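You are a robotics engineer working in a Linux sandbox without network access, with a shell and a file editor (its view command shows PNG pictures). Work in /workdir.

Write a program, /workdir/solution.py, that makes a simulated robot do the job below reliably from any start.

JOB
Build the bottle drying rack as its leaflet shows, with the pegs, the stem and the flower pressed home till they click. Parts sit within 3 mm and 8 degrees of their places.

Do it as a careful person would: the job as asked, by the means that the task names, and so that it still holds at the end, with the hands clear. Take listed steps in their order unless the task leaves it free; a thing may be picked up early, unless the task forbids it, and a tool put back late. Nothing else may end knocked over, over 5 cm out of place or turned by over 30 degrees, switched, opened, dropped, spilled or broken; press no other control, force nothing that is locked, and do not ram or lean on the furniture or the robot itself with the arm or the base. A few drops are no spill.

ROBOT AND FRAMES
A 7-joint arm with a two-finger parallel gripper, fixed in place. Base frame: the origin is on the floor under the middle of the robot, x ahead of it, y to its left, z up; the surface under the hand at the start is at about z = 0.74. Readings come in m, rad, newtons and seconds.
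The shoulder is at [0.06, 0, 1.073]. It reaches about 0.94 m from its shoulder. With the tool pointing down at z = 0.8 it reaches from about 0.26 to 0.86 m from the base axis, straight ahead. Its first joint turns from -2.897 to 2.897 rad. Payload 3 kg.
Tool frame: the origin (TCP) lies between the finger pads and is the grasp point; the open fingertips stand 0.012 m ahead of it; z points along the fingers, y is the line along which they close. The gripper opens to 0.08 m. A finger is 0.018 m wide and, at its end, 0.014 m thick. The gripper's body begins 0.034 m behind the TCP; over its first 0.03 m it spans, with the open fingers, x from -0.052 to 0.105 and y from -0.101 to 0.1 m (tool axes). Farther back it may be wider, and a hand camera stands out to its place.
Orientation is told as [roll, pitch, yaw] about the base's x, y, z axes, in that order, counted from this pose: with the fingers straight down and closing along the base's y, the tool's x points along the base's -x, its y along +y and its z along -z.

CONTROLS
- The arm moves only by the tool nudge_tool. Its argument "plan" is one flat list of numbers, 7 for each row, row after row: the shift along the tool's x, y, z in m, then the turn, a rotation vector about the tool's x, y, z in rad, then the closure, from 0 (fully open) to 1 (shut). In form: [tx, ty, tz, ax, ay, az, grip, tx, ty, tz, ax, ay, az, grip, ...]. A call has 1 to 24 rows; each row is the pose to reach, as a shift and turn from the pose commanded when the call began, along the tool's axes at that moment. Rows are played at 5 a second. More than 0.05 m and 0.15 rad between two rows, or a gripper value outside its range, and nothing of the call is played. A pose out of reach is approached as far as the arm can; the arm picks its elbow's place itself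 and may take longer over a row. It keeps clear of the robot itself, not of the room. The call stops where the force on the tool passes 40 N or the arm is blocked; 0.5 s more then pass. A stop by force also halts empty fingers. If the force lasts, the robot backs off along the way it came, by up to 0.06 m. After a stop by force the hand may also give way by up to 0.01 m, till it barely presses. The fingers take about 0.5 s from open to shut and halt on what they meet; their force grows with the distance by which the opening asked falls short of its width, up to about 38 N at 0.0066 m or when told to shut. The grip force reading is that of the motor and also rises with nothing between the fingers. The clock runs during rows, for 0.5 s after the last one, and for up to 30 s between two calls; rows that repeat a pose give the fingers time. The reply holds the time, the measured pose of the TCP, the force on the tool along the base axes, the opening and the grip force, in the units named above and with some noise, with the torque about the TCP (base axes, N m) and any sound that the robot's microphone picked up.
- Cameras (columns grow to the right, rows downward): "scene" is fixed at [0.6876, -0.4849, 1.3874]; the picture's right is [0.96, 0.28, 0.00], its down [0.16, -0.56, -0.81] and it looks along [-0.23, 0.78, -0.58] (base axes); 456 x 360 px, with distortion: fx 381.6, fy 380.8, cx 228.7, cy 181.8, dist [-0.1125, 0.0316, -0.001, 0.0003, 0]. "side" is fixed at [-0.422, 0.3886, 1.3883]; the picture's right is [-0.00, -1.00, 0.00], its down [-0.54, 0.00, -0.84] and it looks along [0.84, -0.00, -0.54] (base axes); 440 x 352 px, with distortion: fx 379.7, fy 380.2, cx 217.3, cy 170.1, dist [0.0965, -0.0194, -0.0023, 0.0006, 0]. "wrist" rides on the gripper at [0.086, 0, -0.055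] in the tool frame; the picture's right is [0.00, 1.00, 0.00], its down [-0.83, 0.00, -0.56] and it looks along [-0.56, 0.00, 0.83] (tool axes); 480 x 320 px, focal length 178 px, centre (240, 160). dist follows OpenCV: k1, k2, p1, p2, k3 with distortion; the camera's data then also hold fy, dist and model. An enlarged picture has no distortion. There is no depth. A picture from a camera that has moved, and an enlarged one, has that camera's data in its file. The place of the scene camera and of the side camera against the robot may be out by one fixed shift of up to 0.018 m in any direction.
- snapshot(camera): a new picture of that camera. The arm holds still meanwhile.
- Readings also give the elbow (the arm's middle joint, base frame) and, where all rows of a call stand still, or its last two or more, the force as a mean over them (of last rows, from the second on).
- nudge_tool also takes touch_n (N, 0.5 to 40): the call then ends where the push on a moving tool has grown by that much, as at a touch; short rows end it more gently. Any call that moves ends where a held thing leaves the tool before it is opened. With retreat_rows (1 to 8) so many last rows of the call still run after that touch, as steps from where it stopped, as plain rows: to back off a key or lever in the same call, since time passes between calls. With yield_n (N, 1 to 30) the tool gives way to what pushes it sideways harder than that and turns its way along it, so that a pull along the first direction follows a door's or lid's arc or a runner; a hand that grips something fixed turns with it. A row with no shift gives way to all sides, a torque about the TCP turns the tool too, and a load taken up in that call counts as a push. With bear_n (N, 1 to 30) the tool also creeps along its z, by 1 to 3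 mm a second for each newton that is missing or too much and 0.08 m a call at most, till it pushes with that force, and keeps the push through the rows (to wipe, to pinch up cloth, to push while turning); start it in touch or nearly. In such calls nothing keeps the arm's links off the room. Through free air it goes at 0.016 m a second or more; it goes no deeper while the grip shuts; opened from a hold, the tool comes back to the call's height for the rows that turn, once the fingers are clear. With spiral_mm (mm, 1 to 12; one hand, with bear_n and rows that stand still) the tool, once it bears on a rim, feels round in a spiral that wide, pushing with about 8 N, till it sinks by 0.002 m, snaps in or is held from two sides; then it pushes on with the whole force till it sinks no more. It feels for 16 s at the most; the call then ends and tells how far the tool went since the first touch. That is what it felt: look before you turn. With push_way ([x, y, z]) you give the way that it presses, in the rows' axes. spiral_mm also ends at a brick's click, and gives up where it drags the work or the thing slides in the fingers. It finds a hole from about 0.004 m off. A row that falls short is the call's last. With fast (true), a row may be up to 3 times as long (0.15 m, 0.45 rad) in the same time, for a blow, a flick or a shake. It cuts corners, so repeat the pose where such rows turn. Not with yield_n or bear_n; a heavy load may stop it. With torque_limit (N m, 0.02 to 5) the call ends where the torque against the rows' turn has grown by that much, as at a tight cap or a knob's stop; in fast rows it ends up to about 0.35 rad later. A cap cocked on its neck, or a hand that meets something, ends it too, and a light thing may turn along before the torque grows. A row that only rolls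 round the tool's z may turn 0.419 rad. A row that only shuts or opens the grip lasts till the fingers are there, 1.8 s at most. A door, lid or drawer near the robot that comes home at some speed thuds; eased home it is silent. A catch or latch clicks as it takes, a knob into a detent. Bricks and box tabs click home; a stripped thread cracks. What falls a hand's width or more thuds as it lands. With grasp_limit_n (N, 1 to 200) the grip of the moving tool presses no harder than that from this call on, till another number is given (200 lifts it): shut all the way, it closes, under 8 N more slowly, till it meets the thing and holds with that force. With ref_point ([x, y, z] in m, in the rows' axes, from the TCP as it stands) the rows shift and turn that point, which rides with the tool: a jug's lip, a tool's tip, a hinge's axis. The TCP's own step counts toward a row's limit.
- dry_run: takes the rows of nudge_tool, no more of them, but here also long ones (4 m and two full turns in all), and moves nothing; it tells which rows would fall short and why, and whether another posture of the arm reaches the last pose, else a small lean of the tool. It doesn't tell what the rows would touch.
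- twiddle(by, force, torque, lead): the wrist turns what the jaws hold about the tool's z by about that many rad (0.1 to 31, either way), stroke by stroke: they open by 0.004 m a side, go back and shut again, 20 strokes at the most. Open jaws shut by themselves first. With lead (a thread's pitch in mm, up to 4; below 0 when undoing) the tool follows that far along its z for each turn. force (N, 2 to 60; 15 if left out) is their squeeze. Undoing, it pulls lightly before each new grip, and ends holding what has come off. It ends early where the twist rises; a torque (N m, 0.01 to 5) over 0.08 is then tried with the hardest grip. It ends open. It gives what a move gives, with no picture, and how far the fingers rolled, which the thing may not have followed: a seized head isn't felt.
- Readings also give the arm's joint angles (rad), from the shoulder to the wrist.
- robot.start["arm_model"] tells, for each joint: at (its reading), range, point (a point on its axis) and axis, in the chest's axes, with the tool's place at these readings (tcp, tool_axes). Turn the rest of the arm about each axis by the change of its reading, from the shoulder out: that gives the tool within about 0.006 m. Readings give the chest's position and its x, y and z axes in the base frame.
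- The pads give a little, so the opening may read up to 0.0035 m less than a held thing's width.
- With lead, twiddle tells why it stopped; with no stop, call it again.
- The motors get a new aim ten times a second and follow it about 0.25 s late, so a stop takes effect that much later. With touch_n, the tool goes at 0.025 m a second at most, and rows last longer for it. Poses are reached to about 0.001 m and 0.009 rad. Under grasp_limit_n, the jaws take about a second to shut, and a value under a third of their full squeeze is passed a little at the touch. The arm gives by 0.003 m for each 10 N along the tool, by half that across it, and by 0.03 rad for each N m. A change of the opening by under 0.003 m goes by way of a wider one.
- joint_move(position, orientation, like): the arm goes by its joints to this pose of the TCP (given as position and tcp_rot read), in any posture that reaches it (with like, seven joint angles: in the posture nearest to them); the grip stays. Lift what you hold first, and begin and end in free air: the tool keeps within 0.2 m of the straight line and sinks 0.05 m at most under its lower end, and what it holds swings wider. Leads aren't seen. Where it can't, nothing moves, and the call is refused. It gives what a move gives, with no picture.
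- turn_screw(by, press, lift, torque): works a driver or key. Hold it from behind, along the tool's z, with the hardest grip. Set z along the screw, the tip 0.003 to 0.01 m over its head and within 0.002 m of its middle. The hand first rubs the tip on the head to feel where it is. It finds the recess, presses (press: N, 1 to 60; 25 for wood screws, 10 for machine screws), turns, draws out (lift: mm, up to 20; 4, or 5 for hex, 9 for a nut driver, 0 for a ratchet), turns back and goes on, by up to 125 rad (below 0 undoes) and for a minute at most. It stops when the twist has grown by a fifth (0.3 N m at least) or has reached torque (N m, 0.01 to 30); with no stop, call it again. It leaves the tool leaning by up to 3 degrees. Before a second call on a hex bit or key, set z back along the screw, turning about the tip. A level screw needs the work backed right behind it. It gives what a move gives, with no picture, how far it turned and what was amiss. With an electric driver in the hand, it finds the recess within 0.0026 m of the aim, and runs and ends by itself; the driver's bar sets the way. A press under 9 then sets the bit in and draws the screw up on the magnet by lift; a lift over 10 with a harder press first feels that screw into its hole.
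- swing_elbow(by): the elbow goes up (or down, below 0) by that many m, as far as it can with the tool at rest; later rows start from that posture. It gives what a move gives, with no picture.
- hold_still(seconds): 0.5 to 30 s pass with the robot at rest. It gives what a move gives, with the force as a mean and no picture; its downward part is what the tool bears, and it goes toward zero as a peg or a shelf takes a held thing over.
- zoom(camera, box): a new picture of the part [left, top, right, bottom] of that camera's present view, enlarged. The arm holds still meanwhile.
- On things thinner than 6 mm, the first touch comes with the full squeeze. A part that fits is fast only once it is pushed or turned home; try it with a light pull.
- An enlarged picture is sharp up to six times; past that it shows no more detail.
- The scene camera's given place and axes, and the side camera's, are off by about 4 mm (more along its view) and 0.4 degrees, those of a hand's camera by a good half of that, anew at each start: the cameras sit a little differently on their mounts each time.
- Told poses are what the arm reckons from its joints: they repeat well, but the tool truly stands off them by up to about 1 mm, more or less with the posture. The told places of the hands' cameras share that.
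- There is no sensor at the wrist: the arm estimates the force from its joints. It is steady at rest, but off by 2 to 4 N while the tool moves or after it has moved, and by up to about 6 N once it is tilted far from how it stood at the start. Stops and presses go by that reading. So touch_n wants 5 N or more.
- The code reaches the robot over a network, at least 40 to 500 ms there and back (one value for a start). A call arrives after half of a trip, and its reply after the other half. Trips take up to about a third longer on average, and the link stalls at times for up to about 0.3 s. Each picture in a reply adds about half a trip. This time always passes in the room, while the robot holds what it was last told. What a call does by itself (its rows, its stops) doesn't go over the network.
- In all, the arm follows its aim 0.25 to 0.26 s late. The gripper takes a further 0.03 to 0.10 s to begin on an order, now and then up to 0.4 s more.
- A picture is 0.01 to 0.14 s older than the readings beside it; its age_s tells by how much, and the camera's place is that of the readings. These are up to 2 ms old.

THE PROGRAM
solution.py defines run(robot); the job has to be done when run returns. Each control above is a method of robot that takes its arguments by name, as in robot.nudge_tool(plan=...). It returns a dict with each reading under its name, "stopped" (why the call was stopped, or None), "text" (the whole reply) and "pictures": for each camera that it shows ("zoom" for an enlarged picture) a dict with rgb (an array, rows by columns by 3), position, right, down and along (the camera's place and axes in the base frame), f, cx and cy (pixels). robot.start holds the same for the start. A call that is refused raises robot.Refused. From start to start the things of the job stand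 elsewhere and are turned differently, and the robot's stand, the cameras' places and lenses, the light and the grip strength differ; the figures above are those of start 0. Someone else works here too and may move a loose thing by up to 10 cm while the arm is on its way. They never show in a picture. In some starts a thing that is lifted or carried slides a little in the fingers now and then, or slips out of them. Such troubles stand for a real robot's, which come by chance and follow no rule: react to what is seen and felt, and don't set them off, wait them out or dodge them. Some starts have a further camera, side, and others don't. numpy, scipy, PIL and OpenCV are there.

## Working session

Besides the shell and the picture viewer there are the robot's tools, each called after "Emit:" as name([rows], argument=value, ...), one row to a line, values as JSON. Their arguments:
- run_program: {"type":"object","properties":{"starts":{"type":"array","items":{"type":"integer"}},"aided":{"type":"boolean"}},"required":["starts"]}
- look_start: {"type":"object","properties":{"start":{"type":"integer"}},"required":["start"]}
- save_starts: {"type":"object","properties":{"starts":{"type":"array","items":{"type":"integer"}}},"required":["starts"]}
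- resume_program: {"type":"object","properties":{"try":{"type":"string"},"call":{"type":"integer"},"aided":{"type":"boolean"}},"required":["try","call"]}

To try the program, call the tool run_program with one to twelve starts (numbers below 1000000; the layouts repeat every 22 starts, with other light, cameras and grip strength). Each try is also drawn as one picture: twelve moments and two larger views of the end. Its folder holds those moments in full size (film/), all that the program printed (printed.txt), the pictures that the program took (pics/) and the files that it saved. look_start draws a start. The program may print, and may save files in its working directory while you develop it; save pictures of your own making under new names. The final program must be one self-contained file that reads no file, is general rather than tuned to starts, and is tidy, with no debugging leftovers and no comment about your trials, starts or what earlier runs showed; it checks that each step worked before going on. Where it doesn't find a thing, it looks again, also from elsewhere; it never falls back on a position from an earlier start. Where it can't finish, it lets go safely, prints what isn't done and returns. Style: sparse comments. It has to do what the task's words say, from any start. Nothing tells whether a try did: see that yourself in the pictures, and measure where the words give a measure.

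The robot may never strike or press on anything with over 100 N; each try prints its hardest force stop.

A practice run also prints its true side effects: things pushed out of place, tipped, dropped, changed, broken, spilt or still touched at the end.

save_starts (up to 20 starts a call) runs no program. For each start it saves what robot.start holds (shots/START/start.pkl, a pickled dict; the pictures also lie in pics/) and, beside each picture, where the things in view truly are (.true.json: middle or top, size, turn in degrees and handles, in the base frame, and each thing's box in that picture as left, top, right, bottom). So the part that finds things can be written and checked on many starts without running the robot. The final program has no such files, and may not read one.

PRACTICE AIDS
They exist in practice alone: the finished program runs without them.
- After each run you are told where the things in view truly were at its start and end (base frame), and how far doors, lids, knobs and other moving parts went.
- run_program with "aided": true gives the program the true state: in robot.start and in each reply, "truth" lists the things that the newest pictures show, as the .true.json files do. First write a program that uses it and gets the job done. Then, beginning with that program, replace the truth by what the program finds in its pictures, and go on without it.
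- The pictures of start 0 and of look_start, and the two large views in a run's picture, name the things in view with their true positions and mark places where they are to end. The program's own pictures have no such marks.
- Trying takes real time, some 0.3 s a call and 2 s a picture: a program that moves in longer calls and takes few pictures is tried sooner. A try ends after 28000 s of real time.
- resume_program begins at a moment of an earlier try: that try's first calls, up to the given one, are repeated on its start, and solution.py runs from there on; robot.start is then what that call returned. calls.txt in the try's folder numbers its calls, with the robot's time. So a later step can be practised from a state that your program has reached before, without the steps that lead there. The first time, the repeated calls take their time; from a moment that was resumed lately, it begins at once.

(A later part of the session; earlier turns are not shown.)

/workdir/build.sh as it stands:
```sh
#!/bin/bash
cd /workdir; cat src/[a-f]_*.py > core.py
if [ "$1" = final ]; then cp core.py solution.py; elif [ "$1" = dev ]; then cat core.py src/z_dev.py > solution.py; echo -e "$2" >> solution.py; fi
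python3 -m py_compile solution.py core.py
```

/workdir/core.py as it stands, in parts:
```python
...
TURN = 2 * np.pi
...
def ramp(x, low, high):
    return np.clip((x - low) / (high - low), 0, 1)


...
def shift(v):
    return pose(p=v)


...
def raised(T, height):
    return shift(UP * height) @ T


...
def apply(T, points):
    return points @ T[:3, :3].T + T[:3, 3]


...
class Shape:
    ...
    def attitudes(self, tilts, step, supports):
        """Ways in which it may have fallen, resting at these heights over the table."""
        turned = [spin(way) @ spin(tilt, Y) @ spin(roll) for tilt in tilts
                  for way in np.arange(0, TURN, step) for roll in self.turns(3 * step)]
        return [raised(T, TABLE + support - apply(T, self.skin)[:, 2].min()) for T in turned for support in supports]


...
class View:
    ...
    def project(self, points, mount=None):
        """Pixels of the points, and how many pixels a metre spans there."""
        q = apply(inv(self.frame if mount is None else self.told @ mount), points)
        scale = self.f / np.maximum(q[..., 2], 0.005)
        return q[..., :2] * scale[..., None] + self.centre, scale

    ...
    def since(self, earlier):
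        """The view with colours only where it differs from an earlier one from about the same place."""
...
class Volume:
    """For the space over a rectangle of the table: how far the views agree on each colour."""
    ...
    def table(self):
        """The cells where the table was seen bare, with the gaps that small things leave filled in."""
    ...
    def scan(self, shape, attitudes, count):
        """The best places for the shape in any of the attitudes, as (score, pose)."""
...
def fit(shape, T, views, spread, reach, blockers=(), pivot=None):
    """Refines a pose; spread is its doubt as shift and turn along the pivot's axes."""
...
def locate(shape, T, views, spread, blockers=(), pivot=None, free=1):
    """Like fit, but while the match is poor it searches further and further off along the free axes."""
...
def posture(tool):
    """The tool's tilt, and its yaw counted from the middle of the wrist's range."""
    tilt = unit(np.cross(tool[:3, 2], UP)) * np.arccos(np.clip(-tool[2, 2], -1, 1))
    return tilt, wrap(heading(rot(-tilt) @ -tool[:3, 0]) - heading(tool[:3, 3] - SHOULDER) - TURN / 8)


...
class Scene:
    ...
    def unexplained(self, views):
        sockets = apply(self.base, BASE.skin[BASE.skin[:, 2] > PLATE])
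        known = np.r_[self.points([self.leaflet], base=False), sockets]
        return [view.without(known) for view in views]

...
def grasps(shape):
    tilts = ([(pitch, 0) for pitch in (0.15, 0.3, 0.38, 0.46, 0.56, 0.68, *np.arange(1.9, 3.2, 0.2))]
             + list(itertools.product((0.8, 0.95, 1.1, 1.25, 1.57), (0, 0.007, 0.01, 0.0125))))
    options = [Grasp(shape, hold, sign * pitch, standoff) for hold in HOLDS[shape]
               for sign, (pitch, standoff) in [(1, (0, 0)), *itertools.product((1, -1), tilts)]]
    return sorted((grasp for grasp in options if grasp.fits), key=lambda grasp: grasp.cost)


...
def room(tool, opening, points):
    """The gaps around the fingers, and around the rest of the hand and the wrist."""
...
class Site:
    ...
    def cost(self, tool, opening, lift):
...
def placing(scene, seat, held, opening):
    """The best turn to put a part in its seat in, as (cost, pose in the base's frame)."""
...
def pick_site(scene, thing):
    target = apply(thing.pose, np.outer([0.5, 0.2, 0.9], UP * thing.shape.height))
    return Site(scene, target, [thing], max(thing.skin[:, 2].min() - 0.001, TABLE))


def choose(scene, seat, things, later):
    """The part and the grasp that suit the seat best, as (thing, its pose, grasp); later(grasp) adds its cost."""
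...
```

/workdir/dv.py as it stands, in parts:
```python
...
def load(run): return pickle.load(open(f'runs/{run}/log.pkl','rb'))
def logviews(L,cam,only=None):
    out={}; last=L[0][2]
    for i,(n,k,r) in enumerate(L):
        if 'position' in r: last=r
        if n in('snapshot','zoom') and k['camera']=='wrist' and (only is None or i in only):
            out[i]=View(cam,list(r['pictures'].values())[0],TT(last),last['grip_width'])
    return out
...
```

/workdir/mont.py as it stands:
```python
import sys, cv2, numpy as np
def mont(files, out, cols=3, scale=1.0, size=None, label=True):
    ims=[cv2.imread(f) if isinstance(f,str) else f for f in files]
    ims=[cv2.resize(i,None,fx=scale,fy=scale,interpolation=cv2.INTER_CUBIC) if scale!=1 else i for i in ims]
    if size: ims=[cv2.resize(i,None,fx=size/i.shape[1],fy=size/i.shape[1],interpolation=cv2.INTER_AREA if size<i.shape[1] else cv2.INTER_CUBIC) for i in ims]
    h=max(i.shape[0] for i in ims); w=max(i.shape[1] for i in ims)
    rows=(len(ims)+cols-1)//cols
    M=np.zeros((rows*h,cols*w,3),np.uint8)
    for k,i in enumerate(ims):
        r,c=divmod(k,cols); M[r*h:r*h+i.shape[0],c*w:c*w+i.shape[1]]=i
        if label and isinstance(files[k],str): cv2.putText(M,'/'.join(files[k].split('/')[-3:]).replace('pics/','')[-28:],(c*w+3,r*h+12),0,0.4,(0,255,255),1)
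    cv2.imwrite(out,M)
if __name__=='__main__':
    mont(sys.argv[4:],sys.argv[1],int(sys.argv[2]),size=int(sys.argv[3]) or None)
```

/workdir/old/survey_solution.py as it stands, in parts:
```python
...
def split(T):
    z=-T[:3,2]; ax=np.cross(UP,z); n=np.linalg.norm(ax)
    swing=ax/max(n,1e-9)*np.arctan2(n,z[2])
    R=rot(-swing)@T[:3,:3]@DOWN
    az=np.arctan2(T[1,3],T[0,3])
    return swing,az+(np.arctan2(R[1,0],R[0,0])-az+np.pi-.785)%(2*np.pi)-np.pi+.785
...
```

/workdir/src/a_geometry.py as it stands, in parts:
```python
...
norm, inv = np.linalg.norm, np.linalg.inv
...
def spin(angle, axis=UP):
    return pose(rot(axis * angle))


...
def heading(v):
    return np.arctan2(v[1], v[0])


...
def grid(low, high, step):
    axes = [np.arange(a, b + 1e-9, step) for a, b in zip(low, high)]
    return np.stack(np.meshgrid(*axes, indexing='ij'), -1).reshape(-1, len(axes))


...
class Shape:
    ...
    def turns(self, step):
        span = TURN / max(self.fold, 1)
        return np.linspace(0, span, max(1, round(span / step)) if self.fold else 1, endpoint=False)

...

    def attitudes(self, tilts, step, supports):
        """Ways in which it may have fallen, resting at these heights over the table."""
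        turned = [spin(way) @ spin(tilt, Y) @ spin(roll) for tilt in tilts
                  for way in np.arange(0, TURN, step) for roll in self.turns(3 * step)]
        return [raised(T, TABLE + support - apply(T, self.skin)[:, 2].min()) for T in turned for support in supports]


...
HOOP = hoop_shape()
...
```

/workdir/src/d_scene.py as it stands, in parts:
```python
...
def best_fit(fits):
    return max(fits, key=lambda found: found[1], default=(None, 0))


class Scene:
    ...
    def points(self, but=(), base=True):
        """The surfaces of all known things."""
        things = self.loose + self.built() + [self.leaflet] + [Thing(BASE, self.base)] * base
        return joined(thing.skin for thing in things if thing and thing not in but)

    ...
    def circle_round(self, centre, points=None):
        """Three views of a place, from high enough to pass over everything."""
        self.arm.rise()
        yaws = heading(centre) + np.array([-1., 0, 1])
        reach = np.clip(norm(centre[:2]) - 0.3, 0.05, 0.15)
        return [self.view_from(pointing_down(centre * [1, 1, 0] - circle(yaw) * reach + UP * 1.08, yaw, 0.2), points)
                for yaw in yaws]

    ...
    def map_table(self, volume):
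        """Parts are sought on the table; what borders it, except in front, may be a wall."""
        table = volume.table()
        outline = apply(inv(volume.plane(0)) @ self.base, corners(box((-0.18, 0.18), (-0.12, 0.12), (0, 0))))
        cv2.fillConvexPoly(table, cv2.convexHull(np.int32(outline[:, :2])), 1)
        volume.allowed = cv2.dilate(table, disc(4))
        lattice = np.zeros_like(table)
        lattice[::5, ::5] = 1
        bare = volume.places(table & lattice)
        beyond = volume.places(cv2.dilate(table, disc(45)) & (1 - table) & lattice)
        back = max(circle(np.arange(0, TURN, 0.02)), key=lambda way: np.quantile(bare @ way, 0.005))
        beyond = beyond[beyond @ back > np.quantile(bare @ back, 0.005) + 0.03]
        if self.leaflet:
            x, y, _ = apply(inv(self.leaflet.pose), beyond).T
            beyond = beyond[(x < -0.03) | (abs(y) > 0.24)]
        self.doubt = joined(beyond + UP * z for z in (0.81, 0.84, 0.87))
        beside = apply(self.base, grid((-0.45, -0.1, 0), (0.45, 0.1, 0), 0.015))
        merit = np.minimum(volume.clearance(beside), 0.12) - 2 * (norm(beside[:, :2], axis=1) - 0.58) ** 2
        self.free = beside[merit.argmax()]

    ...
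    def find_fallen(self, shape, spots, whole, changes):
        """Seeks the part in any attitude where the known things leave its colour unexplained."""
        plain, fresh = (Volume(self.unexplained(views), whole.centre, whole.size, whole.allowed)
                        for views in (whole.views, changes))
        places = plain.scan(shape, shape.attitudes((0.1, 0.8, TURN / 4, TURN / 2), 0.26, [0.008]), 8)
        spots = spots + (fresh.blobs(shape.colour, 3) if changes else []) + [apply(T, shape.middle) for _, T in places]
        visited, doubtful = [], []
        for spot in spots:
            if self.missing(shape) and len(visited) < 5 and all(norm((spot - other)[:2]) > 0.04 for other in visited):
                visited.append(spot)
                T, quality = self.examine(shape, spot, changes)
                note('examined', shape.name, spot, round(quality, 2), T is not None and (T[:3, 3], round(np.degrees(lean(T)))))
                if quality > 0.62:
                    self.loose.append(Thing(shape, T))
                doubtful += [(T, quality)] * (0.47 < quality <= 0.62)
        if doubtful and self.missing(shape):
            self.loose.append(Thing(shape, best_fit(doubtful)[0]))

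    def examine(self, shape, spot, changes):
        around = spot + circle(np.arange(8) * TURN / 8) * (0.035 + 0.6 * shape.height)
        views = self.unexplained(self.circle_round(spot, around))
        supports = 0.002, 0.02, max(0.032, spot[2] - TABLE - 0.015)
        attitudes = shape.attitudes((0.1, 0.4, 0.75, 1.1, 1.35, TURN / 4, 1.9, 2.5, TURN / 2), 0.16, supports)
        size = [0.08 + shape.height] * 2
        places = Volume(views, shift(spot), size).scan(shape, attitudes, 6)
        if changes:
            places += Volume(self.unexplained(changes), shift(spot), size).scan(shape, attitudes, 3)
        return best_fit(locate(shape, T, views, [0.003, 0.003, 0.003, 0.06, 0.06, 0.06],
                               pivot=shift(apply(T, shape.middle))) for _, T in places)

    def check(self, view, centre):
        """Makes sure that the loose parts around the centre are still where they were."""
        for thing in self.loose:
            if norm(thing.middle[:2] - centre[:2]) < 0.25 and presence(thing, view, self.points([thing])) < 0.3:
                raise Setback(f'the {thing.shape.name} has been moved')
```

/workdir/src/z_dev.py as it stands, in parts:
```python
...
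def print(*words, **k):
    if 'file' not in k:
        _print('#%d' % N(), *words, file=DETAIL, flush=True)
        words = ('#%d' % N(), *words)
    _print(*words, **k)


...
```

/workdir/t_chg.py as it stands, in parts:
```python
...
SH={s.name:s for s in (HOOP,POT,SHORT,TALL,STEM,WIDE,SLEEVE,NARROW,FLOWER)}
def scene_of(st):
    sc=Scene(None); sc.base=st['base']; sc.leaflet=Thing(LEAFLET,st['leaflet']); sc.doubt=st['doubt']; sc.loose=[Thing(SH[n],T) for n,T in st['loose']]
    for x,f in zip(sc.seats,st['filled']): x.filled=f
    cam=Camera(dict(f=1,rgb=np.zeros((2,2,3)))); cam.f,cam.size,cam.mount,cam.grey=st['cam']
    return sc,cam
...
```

Emit:
run_program(starts=[32,33,34,35], aided=true)

```text
start 32: the program ran to its end; ended at 154 s after 78 calls; force stops 0; side effects: none; picture: runs/025_start32/film.png
truly, at the start (base frame, m): drying rack base middle [0.532, -0.052, 0.756], turned -3.0 degrees; plate hoop middle [0.428, 0.403, 0.782], turned -90.0 degrees; plate hoop middle [0.428, 0.358, 0.782], turned -90.0 degrees; plate hoop middle [0.428, 0.313, 0.782], turned -90.0 degrees; plate hoop middle [0.428, 0.268, 0.782], turned -90.0 degrees; plate hoop middle [0.428, 0.223, 0.782], turned -90.0 degrees; wide branch ring middle [0.415, 0.502, 0.757], turned -41.0 degrees; narrow branch ring middle [0.722, 0.266, 0.757], turned -47.0 degrees; spacer sleeve middle [0.629, 0.214, 0.764], turned -165.0 degrees; spoon pot middle [0.649, -0.427, 0.784], turned 166.0 degrees; short bottle peg middle [0.424, -0.259, 0.788], turned -89.0 degrees; short bottle peg middle [0.427, -0.419, 0.788], turned -89.0 degrees; short bottle peg middle [0.525, -0.337, 0.788], turned -89.0 degrees; tall bottle peg middle [0.425, -0.339, 0.811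], turned -89.0 degrees; tall bottle peg middle [0.524, -0.257, 0.811], turned -89.0 degrees; tall bottle peg middle [0.527, -0.417, 0.811], turned -89.0 degrees
truly, at the end (base frame, m): drying rack base middle [0.532, -0.052, 0.756], turned -3.0 degrees; plate hoop middle [0.428, 0.403, 0.782], turned -90.0 degrees; plate hoop middle [0.428, 0.358, 0.782], turned -90.0 degrees; plate hoop middle [0.428, 0.313, 0.782], turned -90.0 degrees; plate hoop middle [0.428, 0.268, 0.782], turned -90.0 degrees; plate hoop middle [0.428, 0.223, 0.782], turned -90.0 degrees; wide branch ring middle [0.415, 0.502, 0.757], turned -41.0 degrees; narrow branch ring middle [0.722, 0.266, 0.757], turned -47.0 degrees; spacer sleeve middle [0.629, 0.214, 0.764], turned -165.0 degrees; spoon pot middle [0.649, -0.427, 0.784], turned 166.0 degrees; short bottle peg middle [0.424, -0.259, 0.788], turned -89.0 degrees; short bottle peg middle [0.427, -0.419, 0.788], turned -89.0 degrees; short bottle peg middle [0.525, -0.337, 0.788], turned -89.0 degrees; tall bottle peg middle [0.425, -0.339, 0.811], turned -89.0 degrees; tall bottle peg middle [0.524, -0.257, 0.811], turned -89.0 degrees; tall bottle peg middle [0.527, -0.417, 0.811], turned -89.0 degrees
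#50 DROPPED stem [ 0.5692 -0.1894  0.9868] width 0.0
#50 stem: test drop
#78 ~~~~~~~~~~^^^^^^^^^^^^^^^^^^^^^^^^^^^^^^^^^^^^^^^^^^^^^^^^^^^^^^^^^^^^^^^^^^^^^^^^^^^^
  File "solution.py", line 966, in take_stock
    self.seek(volume, changes, former)
    ~~~~~~~~~^^^^^^^^^^^^^^^^^^^^^^^^^
  File "solution.py", line 983, in seek
    self.find_fallen(shape, spots[shape], volume, changes)
    ~~~~~~~~~~~~~~~~^^^^^^^^^^^^^^^^^^^^^^^^^^^^^^^^^^^^^^
  File "solution.py", line 1041, in find_fallen
    doubtful += [(T, quality)] * (0.47 < quality <= 0.62)
                ~~~~~~~~~~~~~~~^~~~~~~~~~~~~~~~~~~~~~~~~~
TypeError: can't multiply sequence by non-int of type 'numpy.bool'

#78 calls 79 real 256 s sim 153.3 {'nudge_tool': 147, 'snapshot': 26, 'zoom': 11}

start 33: the program ran to its end; ended at 158 s after 80 calls; force stops 0; side effects: dr hoop4 on the floor; picture: runs/025_start33/film.png
truly, at the start (base frame, m): drying rack base middle [0.473, -0.013, 0.756], turned 30.0 degrees; plate hoop middle [0.378, 0.403, 0.782], turned -90.0 degrees; plate hoop middle [0.378, 0.358, 0.782], turned -90.0 degrees; plate hoop middle [0.378, 0.313, 0.782], turned -90.0 degrees; plate hoop middle [0.378, 0.268, 0.782], turned -90.0 degrees; plate hoop middle [0.378, 0.223, 0.782], turned -90.0 degrees; wide branch ring middle [0.529, 0.494, 0.757], turned 142.0 degrees; narrow branch ring middle [0.349, 0.494, 0.757], turned 126.0 degrees; spacer sleeve middle [0.705, 0.263, 0.76], turned -80.0 degrees; spoon pot middle [0.602, -0.354, 0.784], turned 32.0 degrees; short bottle peg middle [0.365, -0.265, 0.788], turned -91.0 degrees; short bottle peg middle [0.36, -0.424, 0.788], turned -91.0 degrees; short bottle peg middle [0.462, -0.347, 0.788], turned -91.0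 degrees; tall bottle peg middle [0.362, -0.344, 0.811], turned -91.0 degrees; tall bottle peg middle [0.464, -0.267, 0.811], turned -91.0 degrees; tall bottle peg middle [0.46, -0.427, 0.811], turned -91.0 degrees
truly, at the end (base frame, m): drying rack base middle [0.473, -0.013, 0.756], turned 30.0 degrees; plate hoop middle [0.378, 0.403, 0.782], turned -90.0 degrees; plate hoop middle [0.378, 0.358, 0.782], turned -90.0 degrees; plate hoop middle [0.378, 0.313, 0.782], turned -90.0 degrees; plate hoop middle [0.378, 0.268, 0.782], turned -90.0 degrees; plate hoop middle [0.163, -0.373, 0.004], turned 178.0 degrees; wide branch ring middle [0.529, 0.494, 0.757], turned 142.0 degrees; narrow branch ring middle [0.349, 0.494, 0.757], turned 126.0 degrees; spacer sleeve middle [0.705, 0.263, 0.76], turned -80.0 degrees; spoon pot middle [0.602, -0.354, 0.784], turned 32.0 degrees; short bottle peg middle [0.365, -0.265, 0.788], turned -91.0 degrees; short bottle peg middle [0.36, -0.424, 0.788], turned -91.0 degrees; short bottle peg middle [0.462, -0.347, 0.788], turned -91.0 degrees; tall bottle peg middle [0.362, -0.344, 0.811], turned -91.0 degrees; tall bottle peg middle [0.464, -0.267, 0.811], turned -91.0 degrees; tall bottle peg middle [0.46, -0.427, 0.811], turned -91.0 degrees
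#51 DROPPED hoop [0.4464 0.0394 0.8859] width 0.0
#51 hoop: test drop
#80 ~~~~~~~~~~^^^^^^^^^^^^^^^^^^^^^^^^^^^^^^^^^^^^^^^^^^^^^^^^^^^^^^^^^^^^^^^^^^^^^^^^^^^^
  File "solution.py", line 966, in take_stock
    self.seek(volume, changes, former)
    ~~~~~~~~~^^^^^^^^^^^^^^^^^^^^^^^^^
  File "solution.py", line 983, in seek
    self.find_fallen(shape, spots[shape], volume, changes)
    ~~~~~~~~~~~~~~~~^^^^^^^^^^^^^^^^^^^^^^^^^^^^^^^^^^^^^^
  File "solution.py", line 1041, in find_fallen
    doubtful += [(T, quality)] * (0.47 < quality <= 0.62)
                ~~~~~~~~~~~~~~~^~~~~~~~~~~~~~~~~~~~~~~~~~
TypeError: can't multiply sequence by non-int of type 'numpy.bool'

#80 calls 81 real 276 s sim 157.9 {'nudge_tool': 158, 'snapshot': 24, 'zoom': 11}

start 34: the program ran to its end; ended at 163 s after 80 calls; force stops 0; side effects: none; picture: runs/025_start34/film.png
truly, at the start (base frame, m): drying rack base middle [0.563, -0.11, 0.756], turned -90.0 degrees; plate hoop middle [0.41, 0.31, 0.782], turned -88.0 degrees; plate hoop middle [0.412, 0.265, 0.782], turned -88.0 degrees; plate hoop middle [0.413, 0.22, 0.782], turned -88.0 degrees; plate hoop middle [0.415, 0.175, 0.782], turned -88.0 degrees; plate hoop middle [0.416, 0.13, 0.782], turned -88.0 degrees; wide branch ring middle [0.649, 0.308, 0.761], turned -21.0 degrees; narrow branch ring middle [0.384, -0.188, 0.757], turned 136.0 degrees; spacer sleeve middle [0.362, 0.396, 0.76], turned 129.0 degrees; spoon pot middle [0.59, -0.477, 0.784], turned 16.0 degrees; short bottle peg middle [0.418, -0.355, 0.788], turned -90.0 degrees; short bottle peg middle [0.418, -0.515, 0.788], turned -90.0 degrees; short bottle peg middle [0.518, -0.435, 0.788], turned -90.0 degrees; tall bottle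 peg middle [0.418, -0.435, 0.811], turned -90.0 degrees; tall bottle peg middle [0.518, -0.355, 0.811], turned -90.0 degrees; tall bottle peg middle [0.518, -0.515, 0.811], turned -90.0 degrees
truly, at the end (base frame, m): drying rack base middle [0.563, -0.11, 0.756], turned -90.0 degrees; plate hoop middle [0.41, 0.31, 0.782], turned -88.0 degrees; plate hoop middle [0.412, 0.265, 0.782], turned -88.0 degrees; plate hoop middle [0.413, 0.22, 0.782], turned -88.0 degrees; plate hoop middle [0.415, 0.175, 0.782], turned -88.0 degrees; plate hoop middle [0.416, 0.13, 0.782], turned -88.0 degrees; wide branch ring middle [0.649, 0.308, 0.761], turned -21.0 degrees; narrow branch ring middle [0.384, -0.188, 0.757], turned 136.0 degrees; spacer sleeve middle [0.362, 0.396, 0.76], turned 129.0 degrees; spoon pot middle [0.59, -0.477, 0.784], turned 16.0 degrees; short bottle peg middle [0.418, -0.355, 0.788], turned -90.0 degrees; short bottle peg middle [0.418, -0.515, 0.788], turned -90.0 degrees; short bottle peg middle [0.518, -0.435, 0.788], turned -90.0 degrees; tall bottle peg middle [0.418, -0.435, 0.811], turned -90.0 degrees; tall bottle peg middle [0.518, -0.355, 0.811], turned -90.0 degrees; tall bottle peg middle [0.518, -0.515, 0.811], turned -90.0 degrees
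#51 DROPPED stem [ 0.6192 -0.1388  0.9863] width 0.0
#51 stem: test drop
#80 ~~~~~~~~~~^^^^^^^^^^^^^^^^^^^^^^^^^^^^^^^^^^^^^^^^^^^^^^^^^^^^^^^^^^^^^^^^^^^^^^^^^^^^
  File "solution.py", line 966, in take_stock
    self.seek(volume, changes, former)
    ~~~~~~~~~^^^^^^^^^^^^^^^^^^^^^^^^^
  File "solution.py", line 983, in seek
    self.find_fallen(shape, spots[shape], volume, changes)
    ~~~~~~~~~~~~~~~~^^^^^^^^^^^^^^^^^^^^^^^^^^^^^^^^^^^^^^
  File "solution.py", line 1041, in find_fallen
    doubtful += [(T, quality)] * (0.47 < quality <= 0.62)
                ~~~~~~~~~~~~~~~^~~~~~~~~~~~~~~~~~~~~~~~~~
TypeError: can't multiply sequence by non-int of type 'numpy.bool'

#80 calls 81 real 278 s sim 162.3 {'nudge_tool': 165, 'snapshot': 28, 'zoom': 11}

start 35: the program ran to its end; ended at 154 s after 80 calls; force stops 0; side effects: none; picture: runs/025_start35/film.png
truly, at the start (base frame, m): drying rack base middle [0.414, 0.258, 0.756], turned 53.0 degrees; plate hoop middle [0.053, 0.482, 0.782], turned -45.0 degrees; plate hoop middle [0.085, 0.45, 0.782], turned -45.0 degrees; plate hoop middle [0.117, 0.418, 0.782], turned -45.0 degrees; plate hoop middle [0.148, 0.386, 0.782], turned -45.0 degrees; plate hoop middle [0.18, 0.354, 0.782], turned -45.0 degrees; wide branch ring middle [0.049, 0.597, 0.757], turned 114.0 degrees; narrow branch ring middle [0.188, 0.559, 0.761], turned -38.0 degrees; spacer sleeve middle [0.221, 0.282, 0.76], turned -31.0 degrees; spoon pot middle [0.787, 0.282, 0.78], turned 121.0 degrees; short bottle peg middle [0.511, 0.009, 0.788], turned -45.0 degrees; short bottle peg middle [0.624, -0.104, 0.788], turned -45.0 degrees; short bottle peg middle [0.639, 0.023, 0.788], turned -45.0 degrees; tall bottle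 peg middle [0.568, -0.047, 0.811], turned -45.0 degrees; tall bottle peg middle [0.582, 0.08, 0.811], turned -45.0 degrees; tall bottle peg middle [0.695, -0.033, 0.811], turned -45.0 degrees
truly, at the end (base frame, m): drying rack base middle [0.414, 0.258, 0.756], turned 53.0 degrees; plate hoop middle [0.053, 0.482, 0.782], turned -45.0 degrees; plate hoop middle [0.085, 0.45, 0.782], turned -45.0 degrees; plate hoop middle [0.117, 0.418, 0.782], turned -45.0 degrees; plate hoop middle [0.148, 0.386, 0.782], turned -45.0 degrees; plate hoop middle [0.388, 0.293, 0.768], turned -14.0 degrees; wide branch ring middle [0.049, 0.597, 0.757], turned 114.0 degrees; narrow branch ring middle [0.188, 0.559, 0.761], turned -38.0 degrees; spacer sleeve middle [0.221, 0.282, 0.76], turned -31.0 degrees; spoon pot middle [0.787, 0.282, 0.78], turned 121.0 degrees; short bottle peg middle [0.511, 0.009, 0.788], turned -45.0 degrees; short bottle peg middle [0.624, -0.104, 0.788], turned -45.0 degrees; short bottle peg middle [0.639, 0.023, 0.788], turned -45.0 degrees; tall bottle peg middle [0.568, -0.047, 0.811], turned -45.0 degrees; tall bottle peg middle [0.582, 0.08, 0.811], turned -45.0 degrees; tall bottle peg middle [0.695, -0.033, 0.811], turned -45.0 degrees
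#51 DROPPED hoop [0.3912 0.2457 0.8861] width 0.0
#51 hoop: test drop
#80 ~~~~~~~~~~^^^^^^^^^^^^^^^^^^^^^^^^^^^^^^^^^^^^^^^^^^^^^^^^^^^^^^^^^^^^^^^^^^^^^^^^^^^^
  File "solution.py", line 966, in take_stock
    self.seek(volume, changes, former)
    ~~~~~~~~~^^^^^^^^^^^^^^^^^^^^^^^^^
  File "solution.py", line 983, in seek
    self.find_fallen(shape, spots[shape], volume, changes)
    ~~~~~~~~~~~~~~~~^^^^^^^^^^^^^^^^^^^^^^^^^^^^^^^^^^^^^^
  File "solution.py", line 1041, in find_fallen
    doubtful += [(T, quality)] * (0.47 < quality <= 0.62)
                ~~~~~~~~~~~~~~~^~~~~~~~~~~~~~~~~~~~~~~~~~
TypeError: can't multiply sequence by non-int of type 'numpy.bool'

#80 calls 81 real 279 s sim 153.8 {'nudge_tool': 158, 'snapshot': 23, 'zoom': 11}
```

```bash
cd /workdir && sed -i 's/                doubtful += \[(T, quality)\] \* (0.47 < quality <= 0.62)/                elif quality > 0.47:\n                    doubtful.append((T, quality))/' src/d_scene.py && grep -h "examined\|DROPPED\|heard \[" runs/025_start3*/detail.txt | cut -c1-200; python3 - <<'E'
from dv import *
L=load('025_start33')
for i in range(47,54):
    n,k,r=L[i]; print(i,n,r.get('t'),r.get('position'),r.get('grip_width'),r.get('heard'),[(x['centre'],x.get('tilt')) for x in r.get('truth',[]) if 'hoop' in x['name'] and abs(x['centre'][2]-.782)>.002])
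E
python3 mont.py v/a.png 2 480 $(for s in 32 33 34 35; do ls runs/025_start$s/fits/*.jpg | tail -1; done)
```

```text
#50 DROPPED stem [ 0.5692 -0.1894  0.9868] width 0.0
#78    examined stem [ 0.5954 -0.2106  0.76  ] 0.72 (array([ 0.6068, -0.2335,  0.755 ]), 83)
#51 DROPPED hoop [0.4464 0.0394 0.8859] width 0.0
#80    examined hoop [0.5546 0.5927 0.856 ] 0.35 (array([0.6259, 0.6488, 0.7911]), 39)
#51 DROPPED stem [ 0.6192 -0.1388  0.9863] width 0.0
#80    examined stem [ 0.5283 -0.1589  0.748 ] 0.55 (array([ 0.5595, -0.114 ,  0.7682]), 90)
#51 DROPPED hoop [0.3912 0.2457 0.8861] width 0.0
#80    examined hoop [0.3958 0.3284 0.772 ] 0.85 (array([0.3788, 0.2575, 0.7688]), 90)
47 nudge_tool 84.7 [0.3789, 0.2195, 0.8452] 0.007 None [([0.377, 0.222, 0.812], 4)]
48 nudge_tool 85.7 [0.3792, 0.2191, 0.8856] 0.007 None [([0.378, 0.222, 0.853], 4)]
49 nudge_tool 86.9 [0.4084, 0.1422, 0.8858] 0.007 None [([0.407, 0.145, 0.853], 4)]
50 nudge_tool 88.8 [0.4756, -0.0385, 0.8852] 0.015 thud [([0.032, -0.226, 0.096], 31)]
51 nudge_tool 89.8 [0.4755, -0.0383, 0.8853] 0.0 None [([0.131, -0.347, 0.033], 90)]
52 nudge_tool 91.1 [0.4756, -0.0382, 0.8853] 0.01 None [([0.163, -0.373, 0.004], 90)]
53 nudge_tool 92.3 [0.4755, -0.0379, 0.9054] 0.01 None [([0.163, -0.373, 0.004], 90)]
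```

View /workdir/v/a.png

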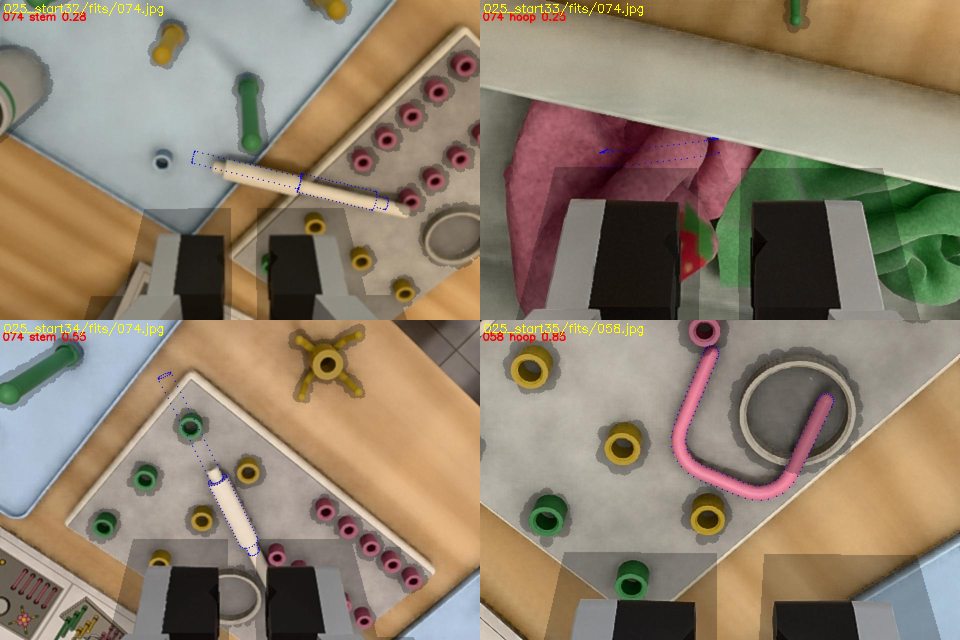

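```bash
cd /workdir && ./build.sh && cat > t_ex.py <<'E'
from t_chg import *
import core
def setup(run,k=0):
    L=load(run); S=pickle.load(open(f'runs/{run}/states.pkl','rb')); n=sorted(x for x,v in S.items() if v[0]=='regroup')[k]; st=S[n][1]; sc,cam=scene_of(st)
    z=next(i for i,x in enumerate(L) if x[0]=='zoom'); a=[i for i in range(z) if L[i][0]=='snapshot'][-9:]; b=[i for i in range(n,len(L)) if L[i][0]=='snapshot'][:9]
    c=[i for i in range(b[-1],len(L)) if L[i][0]=='zoom'][:3]; V=logviews(L,cam,a+b+c)
    return sc,SH[st['held'][0]],[V[j].since(V[i]) for i,j in zip(a,b)],[V[i] for i in c]
if __name__=='__main__':
  for run,spot in (('025_start34',[0.5283,-0.1589,0.748]),('025_start32',[0.5954,-0.2106,0.76])):
    sc,shape,changes,close=setup(run); spot=np.array(spot); views=sc.unexplained(close)
    att=shape.attitudes((0.1, 0.4, 0.75, 1.1, 1.35, TURN / 4, 1.9, 2.5, TURN / 2), 0.16, (.002,.02,.032)); size=[0.08+shape.height]*2
    bright=[copy.copy(v) for v in views]
    for v in bright:
        g=np.log(cv2.GaussianBlur(v.rgb[...,1],(0,0),1)+8); r=int(v.project(spot)[1]*.035); v.colours=v.colours*ramp(cv2.morphologyEx(g,cv2.MORPH_TOPHAT,np.ones((2*r+1,)*2)),.15,.4)[...,None]
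    for nm,vs in (('close',views),('chg',sc.unexplained(changes)),('bright',bright)):
        t0=time.time(); pl=Volume(vs,shift(spot),size).scan(shape,att,4); t1=time.time()-t0
        for s,T0 in pl:
            T,q=locate(shape,T0,views,[0.003,0.003,0.003,0.06,0.06,0.06],pivot=shift(apply(T0,shape.middle)))
            print(nm,'%.1fs %.2f'%(t1,s),apply(T0,shape.middle).round(3),T0[:3,2].round(2),'q %.2f'%q,apply(T,shape.middle).round(3),T[:3,2].round(2))
E
python3 t_ex.py
```

```text
close 1.0s 0.66 [ 0.454 -0.224  0.831] [-0.29  0.26  0.92] q 0.22 [ 0.456 -0.225  0.83 ] [-0.27  0.27  0.92]
close 1.0s 0.66 [ 0.588 -0.032  0.832] [-0.68  0.07  0.73] q 0.16 [ 0.588 -0.032  0.831] [-0.65  0.11  0.75]
close 1.0s 0.62 [ 0.472 -0.103  0.752] [-0.03  1.    0.  ] q 0.30 [ 0.472 -0.102  0.75 ] [-0.03  1.    0.02]
close 1.0s 0.61 [ 0.494 -0.234  0.814] [-0.62  0.28  0.73] q 0.24 [ 0.495 -0.233  0.815] [-0.64  0.28  0.72]
chg 1.3s 0.47 [ 0.577 -0.056  0.77 ] [0.13 0.99 0.  ] q 0.34 [ 0.588 -0.049  0.773] [0.44 0.89 0.08]
chg 1.3s 0.47 [ 0.508 -0.201  0.752] [-0.38 -0.92  0.  ] q 0.55 [ 0.518 -0.199  0.768] [-0.44 -0.9   0.  ]
chg 1.3s 0.46 [ 0.582 -0.1    0.814] [ 0.06 -0.68  0.73] q 0.21 [ 0.568 -0.111  0.815] [-0.27 -0.61  0.74]
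chg 1.3s 0.44 [ 0.543 -0.118  0.786] [0.28 0.93 0.22] q 0.74 [ 0.559 -0.115  0.769] [0.43 0.9  0.01]
bright 1.1s 0.67 [ 0.454 -0.224  0.831] [-0.29  0.26  0.92] q 0.35 [ 0.454 -0.228  0.827] [-0.22  0.38  0.9 ]
bright 1.1s 0.62 [ 0.494 -0.234  0.814] [-0.62  0.28  0.73] q 0.26 [ 0.493 -0.234  0.812] [-0.61  0.3   0.73]
bright 1.1s 0.60 [ 0.577 -0.032  0.831] [-0.38  0.1   0.92] q 0.36 [ 0.576 -0.026  0.826] [-0.34  0.13  0.93]
bright 1.1s 0.58 [ 0.477 -0.032  0.849] [-0.39  0.04  0.92] q 0.08 [ 0.478 -0.033  0.848] [-0.4   0.04  0.92]
close 0.9s 0.64 [ 0.631 -0.09   0.819] [ 0.59  0.1  -0.8 ] q 0.21 [ 0.632 -0.085  0.815] [ 0.6   0.08 -0.79]
close 0.9s 0.64 [ 0.467 -0.091  0.837] [-0.09 -0.04  1.  ] q 0.06 [ 0.467 -0.088  0.837] [-0.11 -0.04  0.99]
close 0.9s 0.62 [ 0.575 -0.14   0.867] [0.07 0.07 1.  ] q 0.25 [ 0.577 -0.142  0.866] [0.11 0.02 0.99]
close 0.9s 0.60 [ 0.6   -0.087  0.837] [0.08 0.06 1.  ] q 0.07 [ 0.602 -0.087  0.837] [0.04 0.05 1.  ]
chg 1.3s 0.57 [ 0.57  -0.161  0.788] [-0.43  0.78  0.45] q 0.72 [ 0.565 -0.15   0.767] [-0.44  0.89  0.13]
chg 1.3s 0.57 [ 0.6   -0.225  0.77 ] [ 0.4  -0.92  0.  ] q 0.49 [ 0.606 -0.233  0.756] [ 0.44 -0.89 -0.11]
chg 1.3s 0.50 [ 0.569 -0.161  0.77 ] [ 0.54 -0.84  0.  ] q 0.27 [ 0.567 -0.161  0.765] [ 0.43 -0.89 -0.13]
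chg 1.3s 0.47 [ 0.557 -0.087  0.77 ] [-0.19  0.98  0.  ] q 0.31 [ 0.536 -0.083  0.777] [-0.44  0.89  0.13]
bright 1.0s 0.65 [ 0.631 -0.087  0.819] [ 0.59  0.1  -0.8 ] q 0.23 [ 0.627 -0.083  0.824] [ 0.62  0.07 -0.78]
bright 1.0s 0.64 [ 0.577 -0.14   0.867] [0.09 0.05 1.  ] q 0.25 [ 0.577 -0.142  0.866] [0.11 0.02 0.99]
bright 1.0s 0.63 [ 0.568 -0.129  0.849] [-0.07  0.38  0.92] q 0.25 [ 0.569 -0.138  0.838] [-0.06  0.4   0.91]
bright 1.0s 0.60 [ 0.6   -0.087  0.837] [0.08 0.06 1.  ] q 0.07 [ 0.602 -0.087  0.837] [0.07 0.07 0.99]
```

```bash
cd /workdir && python3 - <<'E'
p='src/a_geometry.py'; s=open(p).read()
s=s.replace('''    def attitudes(self, tilts, step, supports):
        """Ways in which it may have fallen, resting at these heights over the table."""
        turned = [spin(way) @ spin(tilt, Y) @ spin(roll) for tilt in tilts
                  for way in np.arange(0, TURN, step) for roll in self.turns(3 * step)]
''','''    def attitudes(self, tilts, ways, supports):
        """How it may have fallen, resting at these heights over the table."""
        turned = [spin(way) @ spin(tilt, Y) @ spin(roll) for tilt in tilts for way in ways for roll in self.turns(0.5)]
''')
open(p,'w').write(s)
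p='src/d_scene.py'; s=open(p).read()
s=s.replace("TURN / 2), 0.26, [0.008]), 8)","TURN / 2), np.arange(0, TURN, 0.26), [0.008]), 8)")
a=s.index("        attitudes = shape.attitudes((0.1, 0.4"); b=s.index("    def check(")
s=s[:a]+'''        volumes = [Volume(each, shift(spot), [0.08 + shape.height] * 2)
                   for each in [views, views + self.unexplained(changes)][:1 + bool(changes)]]
        places = []
        for ways in np.split(np.arange(40) * TURN / 40, 4):
            attitudes = shape.attitudes((0.1, 0.4, 0.75, 1.1, 1.35, TURN / 4, 1.8, 2.5, TURN / 2), ways, supports)
            places += [T for volume in volumes for _, T in volume.scan(shape, attitudes, 2)]
        return best_fit(locate(shape, T, views, [0.003, 0.003, 0.003, 0.06, 0.06, 0.06],
                               pivot=shift(apply(T, shape.middle))) for T in places)

'''+s[b:]
s=s.replace("reach = np.clip(norm(centre[:2]) - 0.3, 0.05, 0.15)","reach = np.clip(norm(centre[:2]) - 0.6, 0.08, 0.2)")
s=s.replace("beside = apply(self.base, grid((-0.45, -0.1, 0), (0.45, 0.1, 0), 0.015))","beside = apply(shift(self.base[:3, 3]) @ spin(heading(-back)), grid((-0.05, -0.45, 0), (0.15, 0.45, 0), 0.015))")
open(p,'w').write(s)
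E
./build.sh; cat > t_ex2.py <<'E'
from t_ex import *
for run,spot in (('025_start34',[0.5283,-0.1589,0.748]),('025_start32',[0.5954,-0.2106,0.76]),('025_start35',[0.3958,0.3284,0.772])):
    sc,shape,changes,close=setup(run); sc.circle_round=lambda *a:close; t0=time.time()
    T,q=sc.examine(shape,np.array(spot),changes); print('q %.2f'%q,apply(T,shape.middle).round(3),T[:3,2].round(2),time.time()-t0)
E
python3 t_ex2.py; cat > t_plan3.py <<'E'
from t_chg import *
for run in sys.argv[1:]:
    S=pickle.load(open(f'runs/{run}/states.pkl','rb')); sc,cam=scene_of(S[min(S)][1]); out=[]
    for seat in sc.seats:
        later=lambda g: placing(sc,seat,inv(g.local),g.loosened)[0]
        c=choose(sc,seat,[t for t in sc.loose if t.shape is seat.shape],later)
        if not c: out.append(seat.shape.name+' NONE'); seat.filled=True; continue
        th,T,g=c; tool=T@g.local; cost=pick_site(sc,th).cost(tool,g.opening,.034)
        if cost+g.cost>0.3 or later(g)>(.45 if seat.shape is HOOP else .25): out.append('%s r%.2f tilt%.2f room%s g%.2f c%.2f l%.2f'%(seat.shape.name,norm(T[:2,3]),norm(posture(tool)[0]),np.round(room(tool,g.opening,sc.points([th])),3),g.cost,cost,later(g)))
        sc.loose.remove(th); seat.filled=True
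    up=[]
    for seat in sc.seats[:5]:
        seat.filled=False; g=grasps(HOOP)[0]; up.append(round(float(placing(sc,seat,inv(g.local),g.loosened)[0]),2)); seat.filled=True
    print(run,'standup',up,*out,sep=' | ')
E
python3 t_plan3.py 025_start3{2,3,4,5} 020_start2{2,6}
```

```text
q 0.55 [ 0.518 -0.199  0.768] [-0.44 -0.9   0.  ] 9.8040771484375
q 0.72 [ 0.565 -0.15   0.767] [-0.44  0.89  0.13] 10.690913677215576
q 0.85 [0.388 0.294 0.769] [ 0.24  0.97 -0.  ] 18.675398349761963
025_start32 | standup | [0.66, 0.67, 0.67, 0.67, 0.59] | hoop r0.51 tilt0.05 room[0.012 0.032] g0.00 c0.03 l0.59 | hoop r0.53 tilt0.06 room[0.012 0.033] g0.00 c0.03 l0.59 | hoop r0.56 tilt0.07 room[0.012 0.033] g0.00 c0.05 l0.59 | hoop r0.59 tilt0.08 room[0.043 0.082] g0.00 c0.02 l0.59
025_start33 | standup | [0.66, 0.67, 0.67, 0.67, 0.6] | hoop r0.46 tilt0.04 room[0.012 0.033] g0.00 c0.03 l0.58 | hoop r0.49 tilt0.06 room[0.013 0.034] g0.00 c0.03 l0.58 | hoop r0.52 tilt0.06 room[0.012 0.033] g0.00 c0.03 l0.58 | hoop r0.55 tilt0.08 room[0.05  0.083] g0.00 c0.01 l0.58
025_start34 | standup | [0.65, 0.65, 0.65, 0.65, 0.58] | hoop r0.45 tilt0.05 room[0.013 0.033] g0.00 c0.02 l0.58 | hoop r0.47 tilt0.05 room[0.012 0.033] g0.00 c0.03 l0.58 | hoop r0.49 tilt0.05 room[0.012 0.033] g0.00 c0.03 l0.58 | hoop r0.52 tilt0.07 room[0.064 0.076] g0.00 c0.01 l0.58
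025_start35 | standup | [0.66, 0.67, 0.67, 0.67, 0.6] | hoop r0.42 tilt0.06 room[0.012 0.034] g0.00 c0.03 l0.59 | hoop r0.44 tilt0.06 room[0.013 0.036] g0.00 c0.02 l0.59 | hoop r0.49 tilt0.07 room[0.011 0.031] g0.00 c0.04 l0.59 | hoop r0.46 tilt0.07 room[0.089 0.08 ] g0.00 c0.01 l0.59
020_start22 | standup | [0.66, 0.66, 0.66, 0.66, 0.59] | hoop r0.51 tilt0.05 room[0.012 0.033] g0.00 c0.02 l0.59 | hoop r0.52 tilt0.06 room[0.012 0.033] g0.00 c0.03 l0.59 | hoop r0.54 tilt0.07 room[0.012 0.034] g0.00 c0.03 l0.59 | hoop r0.57 tilt0.08 room[1.  0.1] g0.00 c0.01 l0.59 | narrow ring r0.86 tilt0.48 room[1.    0.042] g0.17 c0.17 l0.00
020_start26 | standup | [0.65, 0.65, 0.65, 0.65, 0.58] | hoop r0.42 tilt0.03 room[0.01  0.028] g0.00 c0.05 l0.58 | hoop r0.39 tilt0.14 room[0.013 0.032] g0.03 c0.02 l0.58 | hoop r0.40 tilt0.03 room[0.05  0.035] g0.00 c0.02 l0.58 | hoop r0.44 tilt0.10 room[1.    0.096] g0.00 c0.01 l0.58 | flower r0.35 tilt0.08 room[0.042 0.012] g0.03 c0.36 l0.17
```

```bash
cd /workdir && python3 - <<'E'
p='src/d_scene.py'; s=open(p).read()
a=s.index("        return best_fit(locate(shape, T, views, [0.003, 0.003, 0.003, 0.06"); b=s.index("    def check(")
s=s[:a]+'''
        def settle(starts):
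            spread = np.array([0.003, 0.003, 0.003, 0.06, 0.06, 0.06])
            rough = [fit(shape, T, views, 3 * spread, 0.01, pivot=shift(apply(T, shape.middle))) for T in starts]
            return best_fit(locate(shape, T, views, spread, pivot=shift(apply(T, shape.middle)))
                            for T, _ in sorted(rough, key=lambda found: -found[1])[:3])

        first = settle(places)
        end_for_end = [first[0] @ raised(spin(TURN / 2, X), z) for z in np.linspace(0.3, 1.7, 15) * shape.height]
        return best_fit([first, settle(end_for_end)])

'''+s[b:]
s=s.replace('''        places = []
        for ways''','''        places = [shift(spot - shape.middle)]
        for ways''')
open(p,'w').write(s)
E
./build.sh; python3 t_ex2.py
```

```text
q 0.45 [ 0.596 -0.04   0.767] [-0.45 -0.89  0.03] 6.857256174087524
q 0.72 [ 0.565 -0.15   0.767] [-0.44  0.89  0.13] 7.354380130767822
q 0.85 [0.388 0.294 0.769] [ 0.24  0.97 -0.01] 13.904183864593506
```

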